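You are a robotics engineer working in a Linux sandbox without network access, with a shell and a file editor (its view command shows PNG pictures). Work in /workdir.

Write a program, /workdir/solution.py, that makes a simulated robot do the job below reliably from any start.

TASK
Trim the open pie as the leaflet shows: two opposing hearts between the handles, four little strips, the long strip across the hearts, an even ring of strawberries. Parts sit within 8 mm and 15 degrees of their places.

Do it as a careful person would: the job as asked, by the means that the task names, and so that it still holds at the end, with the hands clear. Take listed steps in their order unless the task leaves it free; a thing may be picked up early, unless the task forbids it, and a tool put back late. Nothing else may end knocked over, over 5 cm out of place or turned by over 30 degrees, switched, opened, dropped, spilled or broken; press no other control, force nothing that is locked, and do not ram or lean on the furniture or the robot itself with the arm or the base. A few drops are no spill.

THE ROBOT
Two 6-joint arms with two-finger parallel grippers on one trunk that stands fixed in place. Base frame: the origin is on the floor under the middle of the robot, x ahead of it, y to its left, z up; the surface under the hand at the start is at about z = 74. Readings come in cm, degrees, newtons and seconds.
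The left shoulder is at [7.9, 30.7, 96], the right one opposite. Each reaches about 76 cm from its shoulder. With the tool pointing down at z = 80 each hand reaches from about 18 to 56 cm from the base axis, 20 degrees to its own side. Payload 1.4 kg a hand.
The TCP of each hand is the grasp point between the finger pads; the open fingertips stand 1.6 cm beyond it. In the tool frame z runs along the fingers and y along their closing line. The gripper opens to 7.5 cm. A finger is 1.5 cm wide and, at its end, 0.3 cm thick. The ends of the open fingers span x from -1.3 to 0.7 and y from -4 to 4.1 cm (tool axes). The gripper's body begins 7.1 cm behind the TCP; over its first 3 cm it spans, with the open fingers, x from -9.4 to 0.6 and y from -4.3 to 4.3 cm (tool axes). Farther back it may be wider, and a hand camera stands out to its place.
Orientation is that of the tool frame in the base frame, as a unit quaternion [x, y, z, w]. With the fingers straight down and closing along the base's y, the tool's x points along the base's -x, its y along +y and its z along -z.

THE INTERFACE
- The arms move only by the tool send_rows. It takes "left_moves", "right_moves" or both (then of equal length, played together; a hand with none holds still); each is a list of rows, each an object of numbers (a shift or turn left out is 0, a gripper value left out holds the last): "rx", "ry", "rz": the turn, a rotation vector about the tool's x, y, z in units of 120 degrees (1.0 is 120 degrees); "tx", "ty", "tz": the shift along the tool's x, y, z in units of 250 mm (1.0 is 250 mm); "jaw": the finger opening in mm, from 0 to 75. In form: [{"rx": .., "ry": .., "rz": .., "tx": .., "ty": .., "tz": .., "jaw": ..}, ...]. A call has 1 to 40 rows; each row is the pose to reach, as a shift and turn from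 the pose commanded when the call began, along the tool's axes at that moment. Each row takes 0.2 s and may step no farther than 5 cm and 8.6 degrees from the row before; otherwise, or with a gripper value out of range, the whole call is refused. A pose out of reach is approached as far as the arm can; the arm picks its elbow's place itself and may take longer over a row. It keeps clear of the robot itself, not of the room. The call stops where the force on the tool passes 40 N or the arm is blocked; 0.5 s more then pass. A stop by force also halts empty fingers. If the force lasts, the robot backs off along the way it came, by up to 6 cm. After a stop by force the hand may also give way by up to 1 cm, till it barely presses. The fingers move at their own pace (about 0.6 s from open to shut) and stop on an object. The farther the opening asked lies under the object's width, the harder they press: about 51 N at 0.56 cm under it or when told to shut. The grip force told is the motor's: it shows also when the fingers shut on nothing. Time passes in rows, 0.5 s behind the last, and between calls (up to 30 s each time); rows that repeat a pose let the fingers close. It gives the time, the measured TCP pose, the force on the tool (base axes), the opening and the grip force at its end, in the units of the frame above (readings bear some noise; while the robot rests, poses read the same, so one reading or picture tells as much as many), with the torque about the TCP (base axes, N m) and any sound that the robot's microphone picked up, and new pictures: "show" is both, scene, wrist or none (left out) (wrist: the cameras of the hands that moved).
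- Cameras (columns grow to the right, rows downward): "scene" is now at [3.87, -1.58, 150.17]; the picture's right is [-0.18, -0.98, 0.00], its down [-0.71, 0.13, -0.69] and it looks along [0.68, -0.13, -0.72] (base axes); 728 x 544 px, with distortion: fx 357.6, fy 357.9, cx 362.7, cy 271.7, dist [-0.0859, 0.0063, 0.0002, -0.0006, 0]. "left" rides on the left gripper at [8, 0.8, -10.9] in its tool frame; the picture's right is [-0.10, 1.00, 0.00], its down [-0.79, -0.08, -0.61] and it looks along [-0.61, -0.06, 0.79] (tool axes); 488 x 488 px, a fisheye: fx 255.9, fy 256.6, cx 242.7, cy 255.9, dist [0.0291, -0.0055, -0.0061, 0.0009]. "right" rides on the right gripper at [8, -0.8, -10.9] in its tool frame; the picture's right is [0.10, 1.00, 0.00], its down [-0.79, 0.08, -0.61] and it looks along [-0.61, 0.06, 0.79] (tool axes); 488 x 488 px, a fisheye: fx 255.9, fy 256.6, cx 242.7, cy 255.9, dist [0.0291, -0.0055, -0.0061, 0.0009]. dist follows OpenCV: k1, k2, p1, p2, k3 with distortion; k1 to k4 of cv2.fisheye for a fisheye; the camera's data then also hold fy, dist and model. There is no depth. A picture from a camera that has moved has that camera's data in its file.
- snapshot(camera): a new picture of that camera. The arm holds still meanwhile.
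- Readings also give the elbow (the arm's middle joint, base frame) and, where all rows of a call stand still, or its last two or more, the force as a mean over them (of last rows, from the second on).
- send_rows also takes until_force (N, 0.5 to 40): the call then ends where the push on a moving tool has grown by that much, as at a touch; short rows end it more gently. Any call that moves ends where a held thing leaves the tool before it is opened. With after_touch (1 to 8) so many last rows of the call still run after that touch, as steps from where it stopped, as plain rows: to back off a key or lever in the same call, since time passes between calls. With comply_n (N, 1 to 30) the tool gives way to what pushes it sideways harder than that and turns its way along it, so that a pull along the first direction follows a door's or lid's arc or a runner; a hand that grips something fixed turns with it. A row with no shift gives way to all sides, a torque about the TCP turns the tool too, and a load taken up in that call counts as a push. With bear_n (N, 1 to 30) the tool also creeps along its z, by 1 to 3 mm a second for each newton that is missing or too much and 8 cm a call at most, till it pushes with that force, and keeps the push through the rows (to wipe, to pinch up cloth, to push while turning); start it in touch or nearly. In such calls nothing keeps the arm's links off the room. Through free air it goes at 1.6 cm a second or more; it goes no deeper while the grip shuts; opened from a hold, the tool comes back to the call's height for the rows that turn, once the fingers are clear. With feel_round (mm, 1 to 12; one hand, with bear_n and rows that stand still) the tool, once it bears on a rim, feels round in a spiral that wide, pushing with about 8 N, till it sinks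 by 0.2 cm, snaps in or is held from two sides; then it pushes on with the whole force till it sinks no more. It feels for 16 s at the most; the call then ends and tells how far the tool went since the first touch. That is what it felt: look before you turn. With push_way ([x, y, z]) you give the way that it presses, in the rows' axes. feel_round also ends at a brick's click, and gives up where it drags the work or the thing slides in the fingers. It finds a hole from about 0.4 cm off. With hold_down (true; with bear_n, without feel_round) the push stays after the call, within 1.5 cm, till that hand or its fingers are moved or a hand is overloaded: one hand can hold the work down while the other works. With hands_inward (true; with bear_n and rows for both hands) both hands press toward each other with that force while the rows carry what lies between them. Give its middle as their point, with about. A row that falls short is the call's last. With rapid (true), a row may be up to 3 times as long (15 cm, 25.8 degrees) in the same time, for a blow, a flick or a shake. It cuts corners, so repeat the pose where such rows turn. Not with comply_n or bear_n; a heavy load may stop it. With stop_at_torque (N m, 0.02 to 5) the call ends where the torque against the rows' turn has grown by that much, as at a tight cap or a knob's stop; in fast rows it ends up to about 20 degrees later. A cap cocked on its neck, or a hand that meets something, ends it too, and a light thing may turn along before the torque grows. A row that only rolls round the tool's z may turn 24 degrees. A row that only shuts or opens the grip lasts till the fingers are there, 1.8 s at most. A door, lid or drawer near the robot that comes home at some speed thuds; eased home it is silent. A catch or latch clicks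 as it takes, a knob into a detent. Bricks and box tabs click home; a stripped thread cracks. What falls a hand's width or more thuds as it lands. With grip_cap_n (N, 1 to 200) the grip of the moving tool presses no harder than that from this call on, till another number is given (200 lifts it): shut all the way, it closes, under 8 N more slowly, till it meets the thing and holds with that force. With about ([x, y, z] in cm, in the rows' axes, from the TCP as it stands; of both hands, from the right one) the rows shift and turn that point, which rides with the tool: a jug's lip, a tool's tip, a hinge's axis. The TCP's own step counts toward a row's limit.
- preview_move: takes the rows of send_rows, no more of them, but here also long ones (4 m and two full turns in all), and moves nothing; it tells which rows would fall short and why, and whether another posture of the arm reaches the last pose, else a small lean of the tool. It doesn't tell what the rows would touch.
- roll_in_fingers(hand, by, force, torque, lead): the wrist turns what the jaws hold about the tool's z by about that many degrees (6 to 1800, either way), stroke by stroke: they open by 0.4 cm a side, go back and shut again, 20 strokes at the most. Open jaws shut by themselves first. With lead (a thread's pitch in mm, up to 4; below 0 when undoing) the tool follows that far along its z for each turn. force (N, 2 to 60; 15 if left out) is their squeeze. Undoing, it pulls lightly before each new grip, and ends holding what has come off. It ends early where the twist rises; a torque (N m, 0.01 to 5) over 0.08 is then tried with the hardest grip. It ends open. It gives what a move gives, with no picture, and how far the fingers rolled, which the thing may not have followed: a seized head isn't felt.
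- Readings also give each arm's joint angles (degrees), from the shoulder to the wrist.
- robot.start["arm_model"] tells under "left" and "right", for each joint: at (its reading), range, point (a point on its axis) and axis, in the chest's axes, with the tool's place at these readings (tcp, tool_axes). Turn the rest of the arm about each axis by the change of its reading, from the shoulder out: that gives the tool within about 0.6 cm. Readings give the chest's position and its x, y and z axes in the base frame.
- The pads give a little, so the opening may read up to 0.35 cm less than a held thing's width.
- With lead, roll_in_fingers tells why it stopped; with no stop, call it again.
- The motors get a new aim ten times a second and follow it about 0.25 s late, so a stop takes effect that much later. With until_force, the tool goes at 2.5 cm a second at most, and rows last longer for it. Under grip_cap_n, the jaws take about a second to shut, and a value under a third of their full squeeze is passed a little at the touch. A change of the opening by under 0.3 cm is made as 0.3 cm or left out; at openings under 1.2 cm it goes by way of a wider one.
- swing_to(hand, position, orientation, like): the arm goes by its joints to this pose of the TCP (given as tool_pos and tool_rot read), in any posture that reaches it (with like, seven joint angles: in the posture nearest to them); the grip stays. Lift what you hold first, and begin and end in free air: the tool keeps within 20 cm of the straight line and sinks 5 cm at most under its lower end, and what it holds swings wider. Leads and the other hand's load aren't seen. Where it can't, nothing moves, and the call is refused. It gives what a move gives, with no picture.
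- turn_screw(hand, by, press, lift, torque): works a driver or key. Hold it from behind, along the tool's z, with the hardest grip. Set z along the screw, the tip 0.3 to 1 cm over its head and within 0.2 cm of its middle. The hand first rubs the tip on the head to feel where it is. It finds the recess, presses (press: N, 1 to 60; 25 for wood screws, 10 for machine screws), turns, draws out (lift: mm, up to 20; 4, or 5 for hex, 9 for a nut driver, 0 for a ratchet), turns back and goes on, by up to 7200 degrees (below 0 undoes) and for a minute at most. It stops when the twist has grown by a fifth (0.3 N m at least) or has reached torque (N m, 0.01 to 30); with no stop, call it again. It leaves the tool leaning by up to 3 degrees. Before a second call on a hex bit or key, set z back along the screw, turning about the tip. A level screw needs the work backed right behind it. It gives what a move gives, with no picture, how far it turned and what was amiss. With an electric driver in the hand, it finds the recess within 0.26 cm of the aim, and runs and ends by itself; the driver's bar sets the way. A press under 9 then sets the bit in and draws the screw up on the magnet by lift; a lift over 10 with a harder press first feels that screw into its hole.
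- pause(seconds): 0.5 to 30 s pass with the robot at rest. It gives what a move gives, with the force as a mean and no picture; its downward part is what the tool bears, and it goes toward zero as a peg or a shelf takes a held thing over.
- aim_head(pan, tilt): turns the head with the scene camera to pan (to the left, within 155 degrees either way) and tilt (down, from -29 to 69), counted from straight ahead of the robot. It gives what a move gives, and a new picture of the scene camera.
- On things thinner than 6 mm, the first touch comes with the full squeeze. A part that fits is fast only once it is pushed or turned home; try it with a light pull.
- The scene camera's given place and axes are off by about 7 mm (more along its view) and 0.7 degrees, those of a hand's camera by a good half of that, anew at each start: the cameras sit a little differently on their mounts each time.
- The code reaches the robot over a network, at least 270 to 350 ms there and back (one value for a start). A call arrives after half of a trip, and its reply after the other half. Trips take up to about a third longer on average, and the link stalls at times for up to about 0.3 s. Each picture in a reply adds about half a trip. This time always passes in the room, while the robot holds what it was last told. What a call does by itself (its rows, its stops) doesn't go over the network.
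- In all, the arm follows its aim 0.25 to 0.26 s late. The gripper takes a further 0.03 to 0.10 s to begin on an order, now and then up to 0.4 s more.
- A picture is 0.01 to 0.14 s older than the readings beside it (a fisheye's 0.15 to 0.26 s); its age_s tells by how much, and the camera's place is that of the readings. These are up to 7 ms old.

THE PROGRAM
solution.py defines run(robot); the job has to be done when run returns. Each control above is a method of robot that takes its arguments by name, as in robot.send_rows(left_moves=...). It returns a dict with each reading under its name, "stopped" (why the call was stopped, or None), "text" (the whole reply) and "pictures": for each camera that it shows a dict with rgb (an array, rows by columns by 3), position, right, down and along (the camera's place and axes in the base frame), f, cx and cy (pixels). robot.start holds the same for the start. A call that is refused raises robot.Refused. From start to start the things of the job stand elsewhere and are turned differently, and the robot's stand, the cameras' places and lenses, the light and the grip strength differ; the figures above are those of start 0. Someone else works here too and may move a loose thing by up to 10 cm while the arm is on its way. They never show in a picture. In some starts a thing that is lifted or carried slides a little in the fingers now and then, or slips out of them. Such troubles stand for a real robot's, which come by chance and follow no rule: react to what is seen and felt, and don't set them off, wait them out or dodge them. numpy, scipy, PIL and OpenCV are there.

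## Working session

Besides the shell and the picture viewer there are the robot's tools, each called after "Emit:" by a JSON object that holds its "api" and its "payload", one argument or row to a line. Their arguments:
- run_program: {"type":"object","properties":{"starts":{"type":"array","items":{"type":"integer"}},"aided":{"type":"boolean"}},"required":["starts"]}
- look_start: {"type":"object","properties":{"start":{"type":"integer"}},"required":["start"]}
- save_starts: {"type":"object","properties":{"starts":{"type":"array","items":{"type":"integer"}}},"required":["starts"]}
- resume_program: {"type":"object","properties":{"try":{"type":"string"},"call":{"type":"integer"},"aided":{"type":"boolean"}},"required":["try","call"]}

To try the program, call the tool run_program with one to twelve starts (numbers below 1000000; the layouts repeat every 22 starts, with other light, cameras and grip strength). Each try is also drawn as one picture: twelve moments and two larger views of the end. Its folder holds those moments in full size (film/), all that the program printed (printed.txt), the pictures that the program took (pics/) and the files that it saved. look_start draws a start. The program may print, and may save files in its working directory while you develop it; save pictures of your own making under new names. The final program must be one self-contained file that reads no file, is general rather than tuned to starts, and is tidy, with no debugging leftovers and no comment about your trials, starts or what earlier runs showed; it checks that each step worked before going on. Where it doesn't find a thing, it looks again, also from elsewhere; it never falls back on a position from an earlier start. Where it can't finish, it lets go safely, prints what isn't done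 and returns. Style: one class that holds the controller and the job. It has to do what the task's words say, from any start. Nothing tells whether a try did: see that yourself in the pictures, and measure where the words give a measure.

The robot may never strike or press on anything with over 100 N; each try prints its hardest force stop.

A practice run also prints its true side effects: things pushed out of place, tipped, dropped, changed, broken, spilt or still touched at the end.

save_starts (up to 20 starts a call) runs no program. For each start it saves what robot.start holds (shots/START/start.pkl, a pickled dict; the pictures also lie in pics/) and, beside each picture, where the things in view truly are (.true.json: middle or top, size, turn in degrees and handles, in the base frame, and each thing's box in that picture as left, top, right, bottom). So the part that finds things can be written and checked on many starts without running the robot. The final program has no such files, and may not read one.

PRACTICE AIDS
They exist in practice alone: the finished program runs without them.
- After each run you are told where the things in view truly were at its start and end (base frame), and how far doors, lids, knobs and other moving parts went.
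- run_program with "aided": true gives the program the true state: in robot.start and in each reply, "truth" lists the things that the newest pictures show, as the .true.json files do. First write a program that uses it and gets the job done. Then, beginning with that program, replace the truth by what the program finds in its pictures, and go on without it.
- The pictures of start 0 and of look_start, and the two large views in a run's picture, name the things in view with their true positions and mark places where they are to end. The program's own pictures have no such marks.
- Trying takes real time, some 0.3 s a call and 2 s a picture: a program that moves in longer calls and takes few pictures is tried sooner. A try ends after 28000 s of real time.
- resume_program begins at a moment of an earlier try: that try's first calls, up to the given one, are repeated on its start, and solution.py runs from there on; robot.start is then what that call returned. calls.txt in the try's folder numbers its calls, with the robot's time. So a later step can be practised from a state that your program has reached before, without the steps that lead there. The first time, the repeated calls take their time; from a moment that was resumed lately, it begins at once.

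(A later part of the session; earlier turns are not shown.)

View /workdir/tmp/a.png

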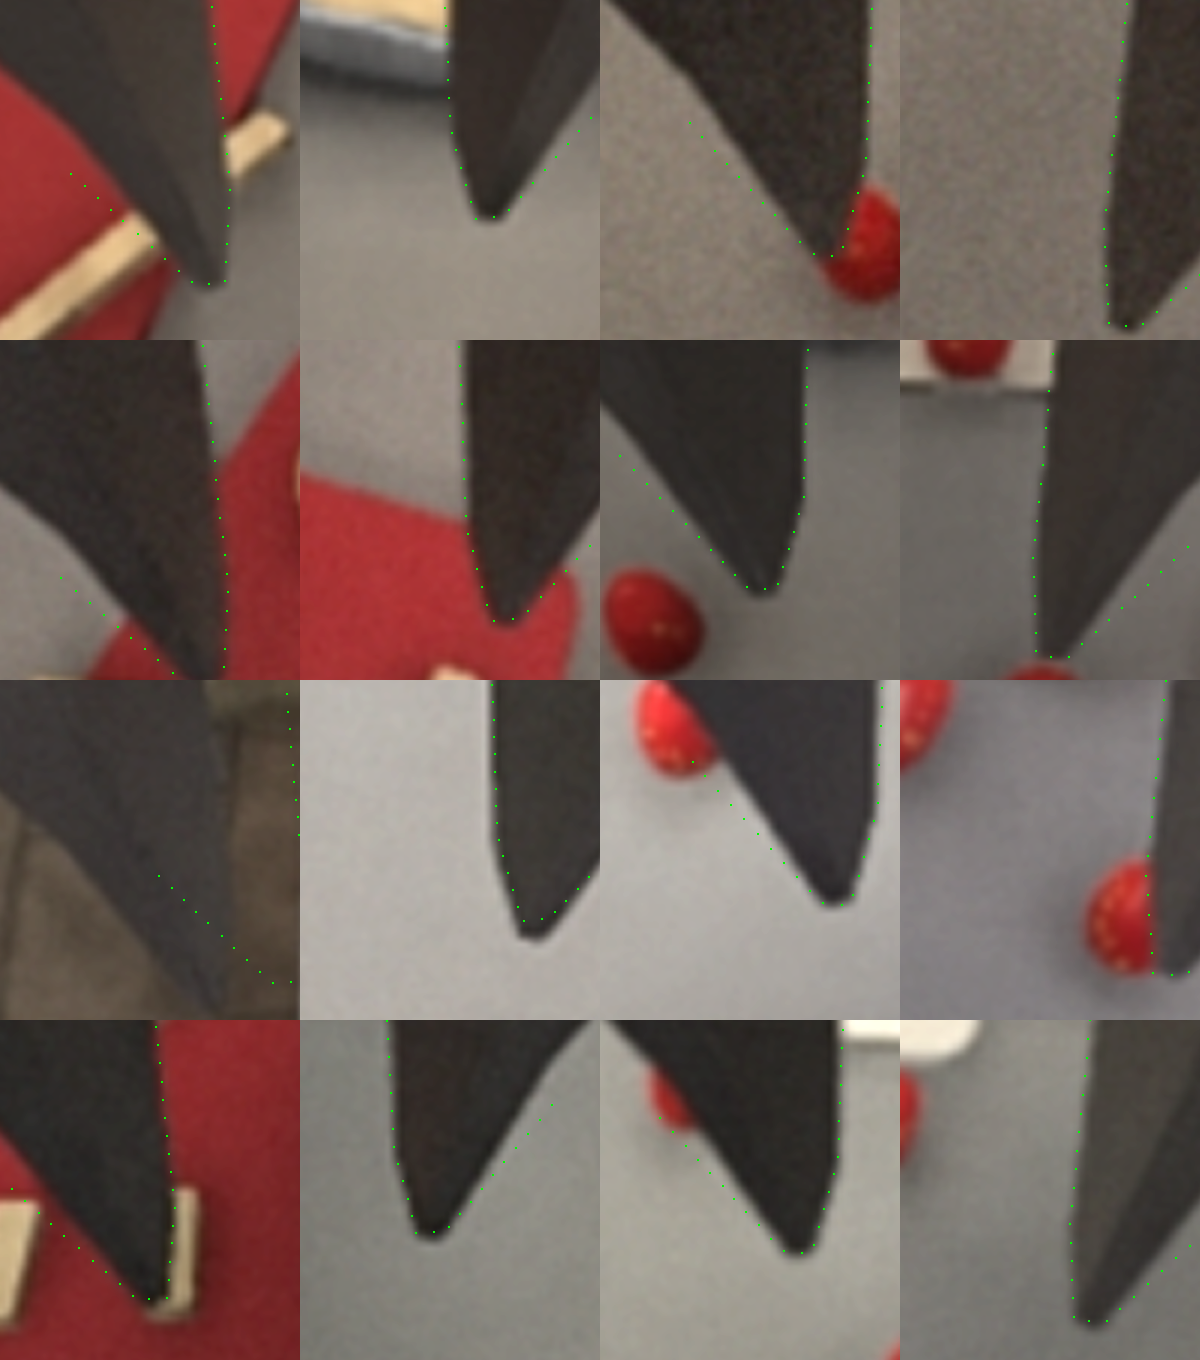

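```bash
cd /workdir && ls -la . src dev runs tmp | head -120 && cat src/p1_head.py
```

```text
.:
total 44
drwxr-xr-x  9 agent agent 4096 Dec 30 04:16 .
drwxr-xr-x 22 root  root  4096 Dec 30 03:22 ..
drwxr-xr-x  2 agent agent 4096 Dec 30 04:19 dev
drwxr-xr-x  2 agent agent 4096 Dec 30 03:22 pics
drwxr-xr-x 13 agent agent 4096 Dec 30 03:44 runs
drwxr-xr-x 42 agent agent 4096 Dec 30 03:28 shots
-rw-r--r--  1 agent agent 4286 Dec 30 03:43 solution.py
drwxr-xr-x  2 agent agent 4096 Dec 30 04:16 src
drwxr-xr-x  3 agent agent 4096 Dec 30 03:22 start0
drwxr-xr-x  2 agent agent 4096 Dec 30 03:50 tmp

dev:
total 96
drwxr-xr-x 2 agent agent 4096 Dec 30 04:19 .
drwxr-xr-x 9 agent agent 4096 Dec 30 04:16 ..
-rw-r--r-- 1 agent agent  968 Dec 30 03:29 a1.py
-rw-r--r-- 1 agent agent 1164 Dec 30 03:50 a10.py
-rw-r--r-- 1 agent agent  784 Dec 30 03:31 a2.py
-rw-r--r-- 1 agent agent 1429 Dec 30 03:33 a3.py
-rw-r--r-- 1 agent agent  461 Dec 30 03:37 a4.py
-rw-r--r-- 1 agent agent  556 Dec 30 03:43 a5.py
-rw-r--r-- 1 agent agent  424 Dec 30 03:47 a6.py
-rw-r--r-- 1 agent agent  988 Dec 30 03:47 a7.py
-rw-r--r-- 1 agent agent 1967 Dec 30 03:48 a8.py
-rw-r--r-- 1 agent agent 1163 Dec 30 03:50 a9.py
-rw-r--r-- 1 agent agent  566 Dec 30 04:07 b1.py
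-rw-r--r-- 1 agent agent 2152 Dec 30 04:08 b2.py
-rw-r--r-- 1 agent agent 1687 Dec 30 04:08 b3.py
-rw-r--r-- 1 agent agent 2196 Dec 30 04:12 b4.py
-rw-r--r-- 1 agent agent 1782 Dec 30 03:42 base.py
-rw-r--r-- 1 agent agent 3780 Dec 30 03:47 fit.py
-rw-r--r-- 1 agent agent 3613 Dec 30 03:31 lib.py
-rw-r--r-- 1 agent agent 1700 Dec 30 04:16 off.py
-rw-r--r-- 1 agent agent 1038 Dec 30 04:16 t1.py
-rw-r--r-- 1 agent agent  759 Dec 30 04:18 t2.py
-rw-r--r-- 1 agent agent 1908 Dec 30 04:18 t3.py
-rw-r--r-- 1 agent agent  722 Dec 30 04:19 t4.py

runs:
total 52
drwxr-xr-x 13 agent agent 4096 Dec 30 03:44 .
drwxr-xr-x  9 agent agent 4096 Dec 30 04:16 ..
drwxr-xr-x  3 agent agent 4096 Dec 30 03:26 002_start1
drwxr-xr-x  4 agent agent 4096 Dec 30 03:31 004_start8
drwxr-xr-x  4 agent agent 4096 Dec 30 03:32 005_start8
drwxr-xr-x  4 agent agent 4096 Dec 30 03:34 006_start8
drwxr-xr-x  4 agent agent 4096 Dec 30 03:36 007_start8
drwxr-xr-x  4 agent agent 4096 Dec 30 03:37 008_start0
drwxr-xr-x  4 agent agent 4096 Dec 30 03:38 009_start0
drwxr-xr-x  4 agent agent 4096 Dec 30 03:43 010_start13
drwxr-xr-x  4 agent agent 4096 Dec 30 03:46 011_start20
drwxr-xr-x  4 agent agent 4096 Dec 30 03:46 011_start8
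drwxr-xr-x  4 agent agent 4096 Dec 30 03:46 011_start9

src:
total 48
drwxr-xr-x 2 agent agent  4096 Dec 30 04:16 .
drwxr-xr-x 9 agent agent  4096 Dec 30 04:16 ..
-rw-r--r-- 1 agent agent 12576 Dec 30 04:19 p1_head.py
-rw-r--r-- 1 agent agent 21235 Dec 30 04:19 p2_see.py

tmp:
total 131396
drwxr-xr-x 2 agent agent      4096 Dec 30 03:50 .
drwxr-xr-x 9 agent agent      4096 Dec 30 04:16 ..
-rw-r--r-- 1 agent agent   1250044 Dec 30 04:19 a.png
-rw-r--r-- 1 agent agent  19483352 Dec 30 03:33 above.npy
-rw-r--r-- 1 agent agent     54863 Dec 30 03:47 cal.pkl
-rw-r--r-- 1 agent agent   1004327 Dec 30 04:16 m0.png
-rw-r--r-- 1 agent agent   2786511 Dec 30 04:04 m1.png
-rw-r--r-- 1 agent agent   2199113 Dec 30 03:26 m2.png
-rw-r--r-- 1 agent agent   1910269 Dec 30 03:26 m3.png
-rw-r--r-- 1 agent agent   1888743 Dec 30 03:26 m4.png
-rw-r--r-- 1 agent agent 102959552 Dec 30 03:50 views.pkl
-rw-r--r-- 1 agent agent    981225 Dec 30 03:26 z0.png
"""Trim the pie: two hearts, four little strips, the long strip, then a ring of strawberries.

The arms' readings are some degrees off, so one Kalman filter holds the errors of both arms and
of all cameras together with the poses of the things. It is fed with the things' outlines in every
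picture. Lengths are in cm, angles in degrees, poses are 4 x 4 matrices in the base frame.
"""
from types import SimpleNamespace as Record

import cv2
import numpy as np
from scipy import ndimage
from scipy.spatial.transform import Rotation

X, Y, Z = 0, 1, 2
HANDS = ("left", "right")
SIDE = {"left": 1, "right": -1}

# Heights in the room.
TABLE, BOARD, FILLING, CRUST, HANDLE = 74.0, 74.8, 78.3, 79.3, 78.05
PASTRY_THICKNESS = 0.8
LYING_TILT, LYING_HEIGHT = 106.0, 1.2

# The arm. Joints: swivel, shoulder, elbow, wrist pitch, wrist yaw, roll.
ARM_BASE, SHOULDER, UPPER_ARM, FOREARM, WRIST = (6.0, 30.0, 96.02), 2.02, 26.39, 25.2, 7.42
WRIST_TO_TCP, ELBOW_KINK = np.array([4.39, 0.0, 16.6]), 13.72
JOINT_LOW = np.array([-140.0, -85.0, 3.0, -74.0, -88.0, -88.0 - 30.0])
JOINT_HIGH = np.array([140.0, 115.0, 158.0, 101.7, 88.0, 118.0])
FRICTION_LAG = np.array([0.25, 0.75, 0.6, 0.4, 0.4, 0.5])
GRIP_FORCE = 3.5
HOVER = 5.0

# An arm's part of the filter's state, and how far each entry may be off at first.
OFFSET, LOCAL, STAND, MOUNT, SLACK = slice(0, 6), slice(6, 12), slice(12, 18), slice(18, 24), 24
LOCAL_SPREAD = np.array([0.1, 0.12, 0.12, 0.2, 0.25, 0.15])
ARM_SPREAD = np.r_[[2.2] * 6, LOCAL_SPREAD, 1, 1, 1, 0.7, 1, 0.3, [0.35] * 3, [0.45] * 3, 0.08]
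HEAD_SPREAD = np.array([0.7, 0.7, 1.2, 0.7, 0.7, 0.7])

# The map of the table.
CELL, MAP_CORNER, MAP_SHAPE = 0.25, np.array([0.0, -105.0]), (440, 720)


def shift(by):
    by = np.asarray(by, float)
    pose = np.tile(np.eye(4), by.shape[:-1] + (1, 1))
    pose[..., :3, 3] = by
    return pose


def turn(axis, angle):
    angle = np.radians(angle)
    pose = np.tile(np.eye(4), np.shape(angle) + (1, 1))
    a, b = (axis + 1) % 3, (axis + 2) % 3
    pose[..., a, a] = pose[..., b, b] = np.cos(angle)
    pose[..., b, a], pose[..., a, b] = np.sin(angle), -np.sin(angle)
    return pose


def rigid(six):
    """The pose for a shift and a rotation vector."""
    six = np.asarray(six, float)
    pose = shift(six[..., :3])
    pose[..., :3, :3] = Rotation.from_rotvec(six[..., 3:], degrees=True).as_matrix()
    return pose


def unrigid(pose):
    vector = Rotation.from_matrix(pose[..., :3, :3]).as_rotvec(degrees=True)
    return np.concatenate([pose[..., :3, 3], vector], -1)


def inverse(pose):
    return np.linalg.inv(pose)


def apply(pose, points):
    return points @ np.swapaxes(pose[..., :3, :3], -1, -2) + pose[..., None, :3, 3]


def length(vectors):
    return np.linalg.norm(vectors, axis=-1)


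def unit(vectors):
    return vectors / (length(vectors)[..., None] + 1e-12)


def bearing(vectors):
    return np.degrees(np.arctan2(vectors[..., Y], vectors[..., X]))


def wrap(angle, period=360.0):
    return (angle + period / 2) % period - period / 2


def combinations(*values):
    return [grid.ravel() for grid in np.meshgrid(*values, indexing="ij")]


def disc(radius):
    return cv2.getStructuringElement(cv2.MORPH_ELLIPSE, (2 * int(round(radius)) + 1,) * 2)


def fill_hull(image, pixels, value, rim=0):
    hull = cv2.convexHull(np.clip(np.round(pixels), -9999, 9999).astype(np.int32))
    cv2.fillConvexPoly(image, hull, value)
    if rim:
        cv2.polylines(image, [hull], True, value, 2 * rim)


def cells(points):
    """The map's (row, column) for points of the room."""
    index = np.round((np.asarray(points)[..., :2] - MAP_CORNER) / CELL).astype(int)
    return np.clip(index[..., 0], 0, MAP_SHAPE[0] - 1), np.clip(index[..., 1], 0, MAP_SHAPE[1] - 1)


def draw(image, points, value):
    fill_hull(image, (points[:, 1::-1] - MAP_CORNER[::-1]) / CELL, value)


def hand_turn(heading, tilt, roll=0.0):
    """Fingers down, then tipped forward along a heading, then rolled."""
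    return turn(Z, heading) @ turn(Y, 180.0 - np.asarray(tilt)) @ turn(Z, roll)


def arm_base(hand):
    return np.array(ARM_BASE) * [1, SIDE[hand], 1]


def forward(q):
    """The tool's pose relative to the arm's base."""
    pose = turn(Z, q[..., 0]) @ shift([SHOULDER, 0, 0])
    for joint, link in ((1, UPPER_ARM), (2, FOREARM), (3, WRIST)):
        pose = pose @ turn(Y, q[..., joint]) @ shift([0, 0, link])
    return pose @ turn(X, q[..., 4]) @ turn(Z, q[..., 5]) @ shift(WRIST_TO_TCP)


def backward(pose):
    """The joints for a pose relative to the arm's base. Out of reach, the elbow is negative."""
    wrist = pose[..., :3, 3] - pose[..., :3, :3] @ WRIST_TO_TCP
    swivel = bearing(wrist)
    rest = turn(Z, -swivel) @ pose
    pitch = np.arctan2(rest[..., 0, 2], rest[..., 2, 2]) % (2 * np.pi)
    yaw = -np.arcsin(np.clip(rest[..., 1, 2], -1, 1))
    roll = np.arctan2(rest[..., 1, 0], rest[..., 1, 1])
    out = length(wrist[..., :2]) - SHOULDER - WRIST * np.sin(pitch)
    up = wrist[..., Z] - WRIST * np.cos(pitch)
    cosine = (out ** 2 + up ** 2 - UPPER_ARM ** 2 - FOREARM ** 2) / (2 * UPPER_ARM * FOREARM)
    elbow = np.where(cosine > 1, -0.5, np.arccos(np.clip(cosine, -1, 1)))
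    lift = np.arctan2(out, up) - np.arctan2(FOREARM * np.sin(elbow), UPPER_ARM + FOREARM * np.cos(elbow))
    return np.degrees(np.stack([np.radians(swivel), lift, elbow, pitch - lift - elbow, yaw, roll], -1))


def prism(outline, low, high):
    return np.vstack([np.c_[outline, np.full(len(outline), z)] for z in (low, high)])


def slab(long, wide):
    return prism(np.array([[1, 1], [-1, 1], [-1, -1], [1, -1]]) * [long / 2, wide / 2], -0.4, 0.4)


def circle(radius, count=24):
    angle = np.arange(count) * 2 * np.pi / count
    return np.c_[radius * np.cos(angle), radius * np.sin(angle)]


def revolved(profile, count=24):
    return np.vstack([np.c_[circle(radius, count), np.full(count, z)] for z, radius in profile])


def heart_shape():
    angle = np.radians(np.linspace(-47, 90, 10))
    lobe = np.c_[1.2 + 1.3 * np.cos(angle), 0.8 + 1.3 * np.sin(angle)]
    return prism(np.vstack([lobe, lobe * [-1, 1], [[0, -2.1]]]), -0.4, 0.4)


def loft(sections, gap):
    """Points on the sides of a body given by its sections (z, x from, x to, y from, y to)."""
    sections, points = np.array(sections, float), []
    for z in np.linspace(sections[0, 0], sections[-1, 0], int(np.ptp(sections[:, 0]) / gap) + 2):
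        x0, x1, y0, y1 = (np.interp(z, sections[:, 0], sections[:, k]) for k in range(1, 5))
        xs, ys = (np.linspace(a, b, int((b - a) / gap) + 2) for a, b in ((x0, x1), (y0, y1)))
        points += [(x, y, z) for x in xs for y in ys if x in (x0, x1) or y in (y0, y1)]
    return np.array(points)


# Shapes about their middles (the pie: about its foot, handles along x).
SHAPES = {
    "heart": heart_shape(),
    "little strip": slab(3.6, 1.4),
    "long strip": slab(11.6, 1.1),
    "berry": revolved([(-1.7, 1.03), (-1.3, 1.28), (-0.6, 1.36), (0.65, 1.07), (1.3, 0.68), (1.7, 0.28)]),
    "pie": revolved([(0.0, 11.0), (4.2, 13.15), (4.9, 13.0), (5.3, 12.3)], 36),
}
HALF_HANDLE = np.array([[12.5, 3.55], [14.9, 2.95], [15.5, 2.6], [15.8, 1.9]])
HANDLE_SHAPE = prism(np.vstack([HALF_HANDLE, HALF_HANDLE * [1, -1]]), HANDLE - TABLE - 0.45, HANDLE - TABLE)
HANDLE_SHAPES = (HANDLE_SHAPE, HANDLE_SHAPE * [-1, 1, 1])
FILLING_EDGE = circle(11.03 + 0.125 * np.sin(24 * np.arange(96) * 2 * np.pi / 96), 96)

# The hand in the tool frame; a finger's y counts outward from its pad.
FINGER_END = loft([(-1.4, -3.4, 0.7, 0, 1.3), (1.6, -0.4, 0.7, 0, 0.3)], 0.7)
FINGER_ROOT = loft([(-5.6, -10.5, 0.7, 0, 2.7), (-3.8, -6.0, 0.7, 0, 2.1), (-1.4, -3.4, 0.7, 0, 1.3)], 1.8)
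PALM = loft([(-9.5, -10.5, 0.7, -4.6, 4.6), (-5.6, -10.5, 0.7, -4.6, 4.6)], 2.4)
MOTOR = loft([(-15.0, -7.5, -1.4, -3.1, 3.1), (-9.5, -7.5, -1.4, -3.1, 3.1)], 4.0)
CAMERA_BOX = np.array([(x, y, z) for y in (-1.2, 0.0, 1.2)
                       for x, z in ((9.2, -10.3), (10.7, -12.2), (7.3, -11.8), (8.8, -13.7))])

# The leaflet: what goes where on the pie (along the handles, across them, turn), in its order.
DESIGN = (
    [("heart", -2.9, 0.0, 0.0), ("heart", 2.9, 0.0, 180.0)]
    + [("little strip", 2.75 * u, 4.87 * v, -29.0 * u * v) for u in (-1, 1) for v in (-1, 1)]
    + [("long strip", 0.0, 0.0, 0.0)]
    + [("berry", u, v, 0.0) for u, v in circle(9.0, 10)]
)
SYMMETRY = {"heart": 360.0, "little strip": 180.0, "long strip": 180.0, "berry": 15.0, "pie": 180.0}


def fingers(shape, jaw):
    return [(shape + [0, jaw / 2, 0]) * [1, side, 1] for side in (1, -1)]


def project(lens, points):
    """Pixels for points in the camera's frame."""
    k = lens["dist"]
    if lens["model"] == "fisheye":
        radius = length(points[:, :2]) + 1e-9
        angle = np.minimum(np.arctan2(radius, points[:, Z]), 1.6)
        flat = points[:, :2] * (angle * np.polyval([*k[3::-1], 1], angle ** 2) / radius)[:, None]
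    else:
        x, y = np.clip(points[:, :2] / np.maximum(points[:, 2:], 1e-3), -1.6, 1.6).T
        square = x * x + y * y
        gain = np.polyval([k[4], k[1], k[0], 1], square)
        flat = np.c_[x * gain + 2 * k[2] * x * y + k[3] * (square + 2 * x * x),
                     y * gain + 2 * k[3] * x * y + k[2] * (square + 2 * y * y)]
    return flat * [lens["f"], lens["fy"]] + [lens["cx"], lens["cy"]]


def rays(lens, pixels):
    """Unit rays in the camera's frame for pixels."""
    k = np.asarray(lens["dist"], float)
    flat = (np.asarray(pixels, float) - [lens["cx"], lens["cy"]]) / [lens["f"], lens["fy"]]
    if lens["model"] != "fisheye":
        return unit(np.c_[cv2.undistortPoints(flat[:, None], np.eye(3), k)[:, 0], np.ones(len(flat))])
    angle = radius = length(flat)
    for _ in range(5):
        angle = radius / np.polyval([*k[3::-1], 1], np.minimum(angle, 1.6) ** 2)
    return np.c_[unit(flat) * np.sin(angle)[:, None], np.cos(angle)]


def sample(image, pixels, outside=0.0):
    pixels = pixels.astype(np.float32).reshape(len(pixels), -1, 2)
    return cv2.remap(image, pixels[..., 0], pixels[..., 1], cv2.INTER_LINEAR, borderValue=outside)


def outline(shape, eye, count):
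    """Points along a convex shape's outline as seen from eye, and the outward normals there."""
    sight = shape - eye
    along = unit(sight.mean(0))
    across = unit(np.cross(along, [0.31, 0.83, 0.47]))
    flat = np.c_[sight @ across, sight @ np.cross(along, across)] / np.maximum(sight @ along, 1e-3)[:, None]
    ring = cv2.convexHull(flat.astype(np.float32), returnPoints=False).ravel()
    ring = np.r_[ring, ring[0]]
    run = np.r_[0, np.cumsum(length(np.diff(flat[ring], axis=0)))]
    at = (np.arange(count) + 0.5) * run[-1] / count
    points = np.stack([np.interp(at, run, shape[ring, k]) for k in range(3)], -1)
    edge = np.searchsorted(run, at)
    normals = unit(np.cross(shape[ring[edge]] - shape[ring[edge - 1]], points - eye))
    return points, normals * np.sign(np.sum(normals * (points - shape.mean(0)), 1))[:, None]


def filling_outline(eye):
    """Where the filling ends in a picture: at the crust's foot, or behind its shoulder."""
    foot, shoulder = prism(FILLING_EDGE, 4.2, 5.0).reshape(2, -1, 3)
    normals = unit(np.cross(np.cross(foot, [0, 0, 1.0]), foot - eye))
    normals *= np.sign(np.sum(normals[:, :2] * FILLING_EDGE, 1))[:, None]
    return np.where(normals[:, 2:] < 0, shoulder, foot), normals


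def handles_outline(eye):
    """The handles' outlines as far as they show beside the crust."""
    points, normals = np.concatenate([outline(handle, eye, 48) for handle in HANDLE_SHAPES], 1)
    at_crust = points + (eye - points) * ((5.0 - points[:, Z]) / (eye[Z] - points[:, Z]))[:, None]
    shown = (length(points[:, :2]) > 14.2) & (length(at_crust[:, :2]) > 13.4)
    return points[shown], normals[shown]


def find_edges(field, pixels, normals, reach):
    """How far along each normal the field steps down, and whether it does."""
    steps = np.arange(-np.ceil(reach) - 3, np.ceil(reach) + 3.1, 0.5)
    profile = sample(field, pixels[:, None] + steps[:, None] * normals[:, None])
    drop = -8 * ndimage.gaussian_filter1d(profile, 2.0, axis=1, order=1, mode="nearest")
    before, here, after = drop[:, :-2], drop[:, 1:-1], drop[:, 2:]
    steps = steps[1:-1]
    peak = (here >= before) & (here > after) & (here > 0.35) & (abs(steps) <= reach)
    best = np.argmax(peak * np.minimum(here, 1.0) * np.exp(-(steps / reach) ** 2), 1)
    at = np.arange(len(best)), best
    fine = 0.25 * (before[at] - after[at]) / np.minimum(before[at] - 2 * here[at] + after[at], -1e-6)
    return steps[best] + np.clip(fine, -0.3, 0.3), peak[at]
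```

```bash
cd /workdir && cat src/p2_see.py
```

```text
class PieTrimmer:
    def __init__(self, robot):
        self.robot, self.reading = robot, robot.start
        self.state, self.spread = np.zeros(0), np.zeros((0, 0))
        self.head = self.allot(HEAD_SPREAD)
        self.arms = {hand: self.new_arm(hand) for hand in HANDS}
        self.pie = self.new_thing("pie")
        self.parts = [self.new_thing(kind) for kind, *_ in DESIGN]
        self.tint, self.looks = {}, 0
        self.ground = np.full(MAP_SHAPE, TABLE, np.float32)
        self.table, self.clutter = np.ones(MAP_SHAPE, bool), np.zeros(MAP_SHAPE, bool)

    # ---- What is known: the filter's state ----

    def allot(self, spread):
        slots = np.arange(len(spread)) + len(self.state)
        self.state = np.r_[self.state, np.zeros(len(spread))]
        self.spread = np.pad(self.spread, (0, len(spread)))
        self.spread[slots, slots] = np.square(spread)
        return slots

    def new_arm(self, hand):
        q = self.joints(hand)
        mount = inverse(shift(arm_base(hand)) @ forward(q)) @ self.told_pose(self.reading["pictures"][hand])
        arm = Record(slots=self.allot(ARM_SPREAD), mount=mount, last_look=q, lean=0.0, command=None,
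                     lag=np.array([-FRICTION_LAG, FRICTION_LAG]), held=None)
        self.state[arm.slots[SLACK]] = 0.18
        return arm

    def new_thing(self, kind):
        return Record(kind=kind, slots=self.allot(np.zeros(6)), origin=None, hand=None, seen=-1, lost=True)

    def joints(self, hand):
        angles, side = self.reading[hand + "_joint angles"], SIDE[hand]
        return np.array([-side * angles[0], angles[1], angles[3] - ELBOW_KINK, angles[4] + ELBOW_KINK,
                         -side * (angles[5] - 90), -side * angles[6]])

    def jaw(self, hand):
        return self.reading[hand + "_gripper_width"]

    def arm_errors(self, hand, state):
        """Where the arm's base truly is, and by how much its joints truly differ from their readings."""
        arm = self.arms[hand]
        errors = state[..., arm.slots]
        offset = errors[..., OFFSET] + errors[..., LOCAL]
        offset[..., 0] -= errors[..., SLACK] * arm.lean
        return shift(arm_base(hand)) @ rigid(errors[..., STAND]), offset

    def tool_pose(self, hand, q=None, state=None):
        base, offset = self.arm_errors(hand, self.state if state is None else state)
        return base @ forward((self.joints(hand) if q is None else q) + offset)

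    def joints_for(self, hand, pose):
        base, offset = self.arm_errors(hand, self.state)
        return backward(inverse(base) @ pose) - offset

    @staticmethod
    def told_pose(picture):
        pose = shift(picture["position"])
        left, _, right = np.linalg.svd(np.transpose([picture[axis] for axis in ("right", "down", "along")]))
        pose[:3, :3] = left @ right
        return pose

    def camera_pose(self, view, state=None):
        state = self.state if state is None else state
        if view.camera == "scene":
            return self.told_pose(view.lens) @ rigid(state[..., self.head])
        arm = self.arms[view.camera]
        return self.tool_pose(view.camera, state=state) @ arm.mount @ rigid(state[..., arm.slots[MOUNT]])

    def local_pose(self, thing, state=None):
        """A thing's pose in the room, or in the hand that holds it."""
        if thing.kind == "fingers":
            return thing.origin
        error = rigid((self.state if state is None else state)[..., thing.slots])
        pose = error @ thing.origin
        pose[..., :3, 3] = error[..., :3, 3] + thing.origin[:3, 3]
        return pose

    def pose(self, thing, state=None):
        pose = self.local_pose(thing, state)
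        return self.tool_pose(thing.hand, state=state) @ pose if thing.hand else pose

    def position(self, thing):
        return self.pose(thing)[:3, 3]

    def suppose(self, thing, pose, spread, hand=None):
        """Forget where the thing was, and take it to be about here."""
        thing.origin, thing.hand = pose, hand
        self.state[thing.slots] = self.spread[thing.slots] = self.spread[:, thing.slots] = 0
        self.spread[thing.slots, thing.slots] = np.square(spread)

    def suppose_resting(self, thing, spot, yaw, lying=False, spread=(1.5, 30.0)):
        floor, doubt = self.floor_under(thing, spot)
        height = LYING_HEIGHT if lying else -SHAPES[thing.kind][:, Z].min()
        pose = shift([spot[X], spot[Y], floor + height]) @ turn(Z, yaw) @ turn(Y, LYING_TILT * lying)
        rock = 0.02 if thing is self.pie else 0.3 + 10 * doubt
        spin = 0.0 if thing.kind == "berry" and not lying else spread[1]
        self.suppose(thing, pose, [spread[0], spread[0], doubt, rock, rock, spin])

    def floor_under(self, thing, spot):
        """The height of what a thing at this spot rests on, and how sure that is."""
        if thing is self.pie:
            return TABLE, 0.02
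        if self.on_pie(spot):
            under = [other for other in self.resting() if other is not thing and other.kind == "heart"
                     and thing.kind == "long strip" and length(self.position(other)[:2] - spot[:2]) < 5]
            return FILLING + PASTRY_THICKNESS * bool(under), 0.08
        around = self.ground[cells(spot[:2] + circle(1.5, 8))]
        if np.ptp(around) == 0:
            return float(around[0]), 0.04
        return (TABLE + BOARD) / 2, 0.4

    def on_pie(self, spot):
        return self.pie.origin is not None and length(spot[:2] - self.position(self.pie)[:2]) < 12.0

    def resting(self):
        return [part for part in self.parts if part.origin is not None and not part.hand]

    def is_lying(self, thing):
        return self.pose(thing)[Z, Z] < 0.8

    def yaw(self, thing, pose=None):
        pose = self.pose(thing) if pose is None else pose
        return bearing(pose[:3, Z] if thing.kind == "berry" and pose[Z, Z] < 0.8 else pose[:3, X])

    # ---- Seeing ----

    def make_view(self, camera, picture):
        """Turn a picture into colour fields, and mark what the hand itself hides."""
        view = Record(camera=camera, lens=picture)
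        image = cv2.GaussianBlur(np.asarray(picture["rgb"], np.float32), (0, 0), 0.8)
        view.hidden = np.ones(image.shape[:2], np.uint8)
        view.hidden[4:-4, 4:-4] = 0
        if camera != "scene":
            rows, columns = np.indices(view.hidden.shape)
            view.hidden[np.hypot(columns - picture["cx"], rows - picture["cy"]) > 1.08 * picture["f"]] = 1
        if camera not in self.tint:
            pixels = self.pixels(view, np.c_[(*combinations(np.arange(28, 76), np.arange(-70, 40)),
                                              np.full(48 * 110, TABLE))])
            colours = sample(image, pixels)[:, 0]
            grey = colours[(colours.min(1) > 50) & (np.ptp(colours, axis=1) < 0.22 * colours.max(1))]
            self.tint[camera] = np.median(grey / grey.mean(1, keepdims=True), 0) if len(grey) else np.ones(3)
        view.image = image / self.tint[camera].astype(np.float32)
        red, green, blue = np.moveaxis(view.image, -1, 0)
        redness = (red - green) / (red + green + 8)
        cream = np.clip(((green - blue) / (green + blue + 30) - 0.2 * np.maximum(redness, 0)) / 0.085, 0, 1)
        view.fields = {"red": np.clip(redness / 0.45, 0, 1), "cream": cream,
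                       "filling": np.clip((redness - 0.12) / 0.4, 0, 1),
                       "blue": np.clip((blue - red) / (blue + red + 20) / 0.065, 0, 1),
                       "dark": -np.log(red + 12) / 0.7, "bright": np.log(red + 12) / 0.3}
        return view

    def pixels(self, view, points):
        return project(view.lens, apply(inverse(self.camera_pose(view)), points))

    def hide_hand(self, view):
        jaw, tool = self.jaw(view.camera), self.tool_pose(view.camera)
        for solid in (*fingers(FINGER_END, jaw), *fingers(FINGER_ROOT, jaw), PALM, MOTOR):
            fill_hull(view.hidden, self.pixels(view, apply(tool, solid)), 1, rim=3)

    def silhouettes(self, view, things, rim):
        mask = np.zeros_like(view.hidden)
        into_camera = inverse(self.camera_pose(view))
        for thing in things:
            points = apply(into_camera @ self.pose(thing), SHAPES[thing.kind])
            if unit(points.mean(0))[Z] > 0.1:
                fill_hull(mask, project(view.lens, points), 1, rim)
        return mask

    def edges_of(self, view, thing, eye):
        """The outlines of a thing that can be followed: points, normals, colour field and model error."""
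        if thing.kind == "pie":
            return [(*filling_outline(eye), "filling", 0.08), (*handles_outline(eye), "blue", 0.06)]
        if thing.kind == "fingers":
            pairs = [outline(finger, eye, 70) for finger in fingers(FINGER_END, self.jaw(view.camera))]
            return [(points[points[:, Z] > -0.5], normals[points[:, Z] > -0.5], "dark", 0.03)
                    for points, normals in pairs]
        field = "cream" if thing.kind != "berry" else "red"
        return [(*outline(SHAPES[thing.kind], eye, 40), field, 0.03)]

    def fit(self, view, thing):
        """Pull a thing's outline onto the edges in a view. Gives the filter's update and how well it fits."""
        camera_slots = self.head if view.camera == "scene" else self.arms[view.camera].slots
        slots = np.r_[camera_slots, thing.slots]
        prior = self.spread[np.ix_(slots, slots)]
        nudges = np.zeros((len(slots) + 1, len(self.state)))
        nudges[np.arange(len(slots)) + 1, slots] = 1e-3
        others = [other for other in self.parts if other is not thing and not other.lost]
        covered = self.silhouettes(view, others, 2) | view.hidden
        behind_pie = covered | self.silhouettes(view, [self.pie] * (thing is not self.pie and not self.pie.lost), 2)
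        change, reach, focal = np.zeros(len(slots)), None, view.lens["f"]
        result = Record(shown=0.0, misfit=1.0, surprise=0.0, gain=None)
        for rounds_left in range(12, 0, -1):
            states = self.state + nudges
            states[:, slots] += change
            poses = self.pose(thing, states)
            relative = inverse(self.camera_pose(view, states)) @ poses
            if unit(relative[0, :3, 3])[Z] < 0.2:
                return result
            found, total, shown = [], 0, 0
            for points, normals, field, error in self.edges_of(view, thing, inverse(relative[0])[:3, 3]):
                if not len(points):
                    continue
                seen_at = apply(relative, points)
                normals = normals @ relative[0, :3, :3].T
                pixels = project(view.lens, seen_at[0])
                across = unit(project(view.lens, seen_at[0] + 0.01 * normals) - pixels)
                scale = focal / length(seen_at[0])
                slope = 1e3 * np.einsum("nkj,kj->kn", seen_at[1:] - seen_at[0], normals) * scale[:, None]
                if reach is None:
                    reach = np.clip(2 + 2.5 * np.sqrt(np.sum(slope @ prior * slope, 1).mean()), 4, 70)
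                offset, good = find_edges(view.fields[field], pixels, across, reach)
                low = apply(poses[0], points)[:, Z] < FILLING - 0.5
                free = [np.where(low, sample(behind_pie, at, 1)[:, 0], sample(covered, at, 1)[:, 0]) == 0
                        for at in (pixels, pixels + offset[:, None] * across)]
                total, shown = total + len(points), shown + free[0].sum()
                miss = np.sum(rays(view.lens, pixels + offset[:, None] * across) * normals, 1) * focal
                found.append(np.c_[miss, np.hypot(0.3, error * scale), slope][good & free[0] & free[1]])
            found = np.vstack(found)
            result.shown = shown / total
            if len(found) < 8:
                return Record(shown=result.shown, misfit=1.0, surprise=0.0, gain=None)
            miss, noise, slope = found[:, 0], found[:, 1], found[:, 2:]
            weight = 1 / (1 + (miss / np.maximum(reach / 2, 2 * noise)) ** 2) ** 2 / noise ** 2
            weight *= min(1.0, (30 if thing is self.pie else 12) / shown)
            weights = np.diag(weight) - np.outer(weight, weight) / (weight.sum() + 4.0)
            information = slope.T @ weights @ slope
            solver = np.linalg.inv(np.eye(len(slots)) + information @ prior)
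            gain = solver @ slope.T @ weights @ (miss + slope @ change)
            step, change = slope @ (prior @ gain - change), prior @ gain
            if reach <= 3 and (abs(step).max() < 0.3 or rounds_left == 1):
                break
            reach = max(3.0, min(0.65 * reach, 3.0 * 1.6 ** (rounds_left - 3)))
        miss = miss - step
        miss -= np.clip(np.median(miss), -1, 1)
        result.misfit = (np.minimum((miss / (3 * noise)) ** 2, 1).sum() + shown - len(miss)) / shown
        result.surprise, result.slots = gain @ prior @ gain, slots
        result.gain, result.shrink = gain, solver @ information
        return result

    def accept(self, thing, fit):
        link = self.spread[:, fit.slots]
        self.state += link @ fit.gain
        self.spread -= link @ fit.shrink @ link.T
        self.spread = (self.spread + self.spread.T) / 2
        thing.seen, thing.lost = self.looks, False

    def best_guess(self, view, thing, guesses, to_beat):
        """Try a thing in several resting poses (spot, yaw, lying); keep the best if it fits well enough."""
        before, best = (self.state.copy(), self.spread.copy(), thing.origin), None
        for guess in guesses:
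            self.suppose_resting(thing, *guess, spread=(2.0, 12.0) if thing is self.pie else (0.6, 25.0))
            fit = self.fit(view, thing)
            score = fit.misfit + 0.04 * guess[2]
            if fit.shown > 0.45 and score < to_beat:
                best, to_beat = (guess, fit), score
        if best is None:
            self.state, self.spread, thing.origin = before
            return False
        self.suppose_resting(thing, *best[0], spread=(2.0, 12.0) if thing is self.pie else (0.6, 25.0))
        self.accept(thing, best[1])
        return True

    def guesses(self, view, kind, spot):
        if kind != "berry":
            count = {"heart": 10, "little strip": 5, "long strip": 12, "pie": 12}[kind]
            return [(spot, yaw, False) for yaw in np.arange(count) * SYMMETRY[kind] / count]
        return [(spot, 0.0, False)] + [(spot, yaw, True) for yaw in range(0, 360, 45)]

    def follow(self, view, thing):
        """Check a thing at the place where it is believed to be."""
        fit = self.fit(view, thing)
        good = fit.shown > 0.3 and fit.misfit < 0.4 and fit.surprise < 25
        near = length(self.position(thing) - self.camera_pose(view)[:3, 3]) < 36
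        if thing.kind == "berry" and near and fit.shown > 0.7 and fit.misfit > 0.12:
            guesses = self.guesses(view, "berry", self.position(thing))
            if self.best_guess(view, thing, guesses, min(0.3, 0.6 * fit.misfit)):
                return
        if good:
            self.accept(thing, fit)
        elif fit.shown > 0.6 and (near or view.camera == "scene"):
            thing.lost = True

    def candidates(self, view, kind):
        """Spots where a patch of the kind's colour and size shows that no known thing accounts for."""
        known = [thing for thing in self.parts if not thing.lost]
        known += [self.pie] * (kind == "berry" and not self.pie.lost)
        mask = view.fields["red" if kind in ("berry", "pie") else "cream"] > 0.55
        mask = (mask & (view.hidden == 0) & (self.silhouettes(view, known * (kind != "pie"), 2) == 0))
        mask = cv2.morphologyEx(mask.astype(np.uint8), cv2.MORPH_OPEN, disc(1))
        mask = cv2.morphologyEx(mask, cv2.MORPH_CLOSE, disc(1))
        count, labels, stats, middles = cv2.connectedComponentsWithStats(mask)
        least, most = {"heart": (7, 26), "little strip": (2, 9), "long strip": (6, 22),
                       "berry": (2.5, 24), "pie": (100, 480)}[kind]
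        camera, spots = self.camera_pose(view), []
        for label in np.flatnonzero(stats[1:, cv2.CC_STAT_AREA] > 15) + 1:
            pixels = middles[label][None]
            if kind == "berry":
                depth = ndimage.gaussian_filter(ndimage.distance_transform_edt(labels == label), 1.0)
                tops = (depth == ndimage.maximum_filter(depth, 5)) & (depth > 0.7 * depth.max())
                pixels = np.argwhere(tops)[:4, ::-1]
            for ray in rays(view.lens, pixels) @ camera[:3, :3].T:
                if ray[Z] > -0.2:
                    continue
                upper, lower = (camera[:3, 3] + ray * (height - camera[Z, 3]) / ray[Z]
                                for height in (FILLING + 0.4, BOARD + (0.9 if kind == "berry" else 0.4)))
                spot = upper if kind == "pie" or self.on_pie(upper) else lower
                area = stats[label, cv2.CC_STAT_AREA] * (length(spot - camera[:3, 3]) / view.lens["f"]) ** 2
                within_reach = min(length((spot - arm_base(hand))[:2]) for hand in HANDS) < 81
                if least < area < most and within_reach and self.table[cells(spot)] and not self.clutter[cells(spot)]:
                    spots.append(spot)
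        return spots

    def discover(self, view, kind):
        """Give the lost things of a kind the unexplained patches that they fit."""
        lost = [thing for thing in (self.pie, *self.parts) if thing.kind == kind and thing.lost and not thing.hand]
        for spot in self.candidates(view, kind) if lost else []:
            taken = [thing for thing in self.resting() if thing.kind == kind and not thing.lost
                     and length(self.position(thing)[:2] - spot[:2]) < 1.5]
            if lost and not taken:
                lost.sort(key=lambda thing: 15 if thing.origin is None else length(self.position(thing) - spot))
                if self.best_guess(view, lost[0], self.guesses(view, kind, spot), 0.35):
                    lost.pop(0)

    def study(self, view):
        """Bring everything that is known up to date with a view."""
        self.looks += 1
        if view.camera != "scene":
            arm, q = self.arms[view.camera], self.joints(view.camera)
            kept, slots = 0.93 * np.exp(-length(q - arm.last_look) / 50), arm.slots[LOCAL]
            arm.last_look = q
            self.state[slots] *= kept
            self.spread[slots] *= kept
            self.spread[:, slots] *= kept
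            self.spread[slots, slots] += (1 - kept ** 2) * LOCAL_SPREAD ** 2
            if not arm.held:
                tips = Record(kind="fingers", slots=np.zeros(0, int), origin=np.eye(4), hand=view.camera)
                fit = self.fit(view, tips)
                if fit.misfit < 0.4:
                    self.accept(tips, fit)
            self.hide_hand(view)
        if self.pie.origin is not None:
            self.follow(view, self.pie)
        self.discover(view, "pie")
        middle = self.camera_pose(view)[:3, 3]
        for thing in sorted(self.resting(), key=lambda part: length(self.position(part) - middle)):
            self.follow(view, thing)
        for kind in ("long strip", "heart", "little strip", "berry"):
            self.discover(view, kind)

    def map_table(self, view):
        """Map the table's top, the two boards on it, and whatever else stands there."""
        rows, columns = np.indices(MAP_SHAPE).reshape(2, -1)
        points = np.c_[np.c_[rows, columns] * CELL + MAP_CORNER, np.full(len(rows), (TABLE + BOARD) / 2)]
        pixels = self.pixels(view, points).reshape(MAP_SHAPE + (2,))
        image = np.log(cv2.GaussianBlur(view.image, (0, 0), 1.2) + 10)
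        rough = np.hypot(cv2.Sobel(image, -1, 1, 0), cv2.Sobel(image, -1, 0, 1)).max(2) / 8
        plain = (rough < 0.022) & (np.ptp(image, axis=2) < 0.17) & (view.hidden == 0)
        self.ground[:], accounted = TABLE, np.zeros(MAP_SHAPE, np.uint8)
        for field, is_red in ((plain, False), (view.fields["red"] > 0.6, True)):
            mask = cv2.morphologyEx(sample(field.astype(np.uint8), pixels), cv2.MORPH_OPEN, disc(2 if is_red else 6))
            _, labels, stats, _ = cv2.connectedComponentsWithStats(mask, connectivity=4)
            areas = stats[1:, cv2.CC_STAT_AREA] * CELL ** 2
            for label in np.argsort(-areas)[:np.sum(areas > 200)] + 1:
                patch = np.argwhere(labels == label)[:, ::-1].astype(np.int32)
                middle, sides, angle = cv2.minAreaRect(patch)
                if not is_red and label == np.argmax(areas) + 1:
                    table = np.zeros(MAP_SHAPE, np.uint8)
                    fill_hull(table, patch, 1)
                    self.table, accounted = table > 0, accounted | (labels == label)
                elif max(sides) * CELL < 30 and self.table[int(middle[1]), int(middle[0])]:
                    fill_hull(accounted, patch, 1, rim=int(6 / CELL) if is_red else int(2 / CELL))
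                    if cv2.contourArea(cv2.convexHull(patch)) > 0.87 * np.prod(sides):
                        rim = 0.0 if is_red else 1.4 / CELL
                        fill_hull(self.ground, cv2.boxPoints((middle, np.add(sides, rim), angle)), BOARD)
        unknown = (self.table & (accounted == 0)).astype(np.uint8)
        self.clutter = cv2.morphologyEx(unknown, cv2.MORPH_OPEN, disc(5.5 / CELL)) > 0
```

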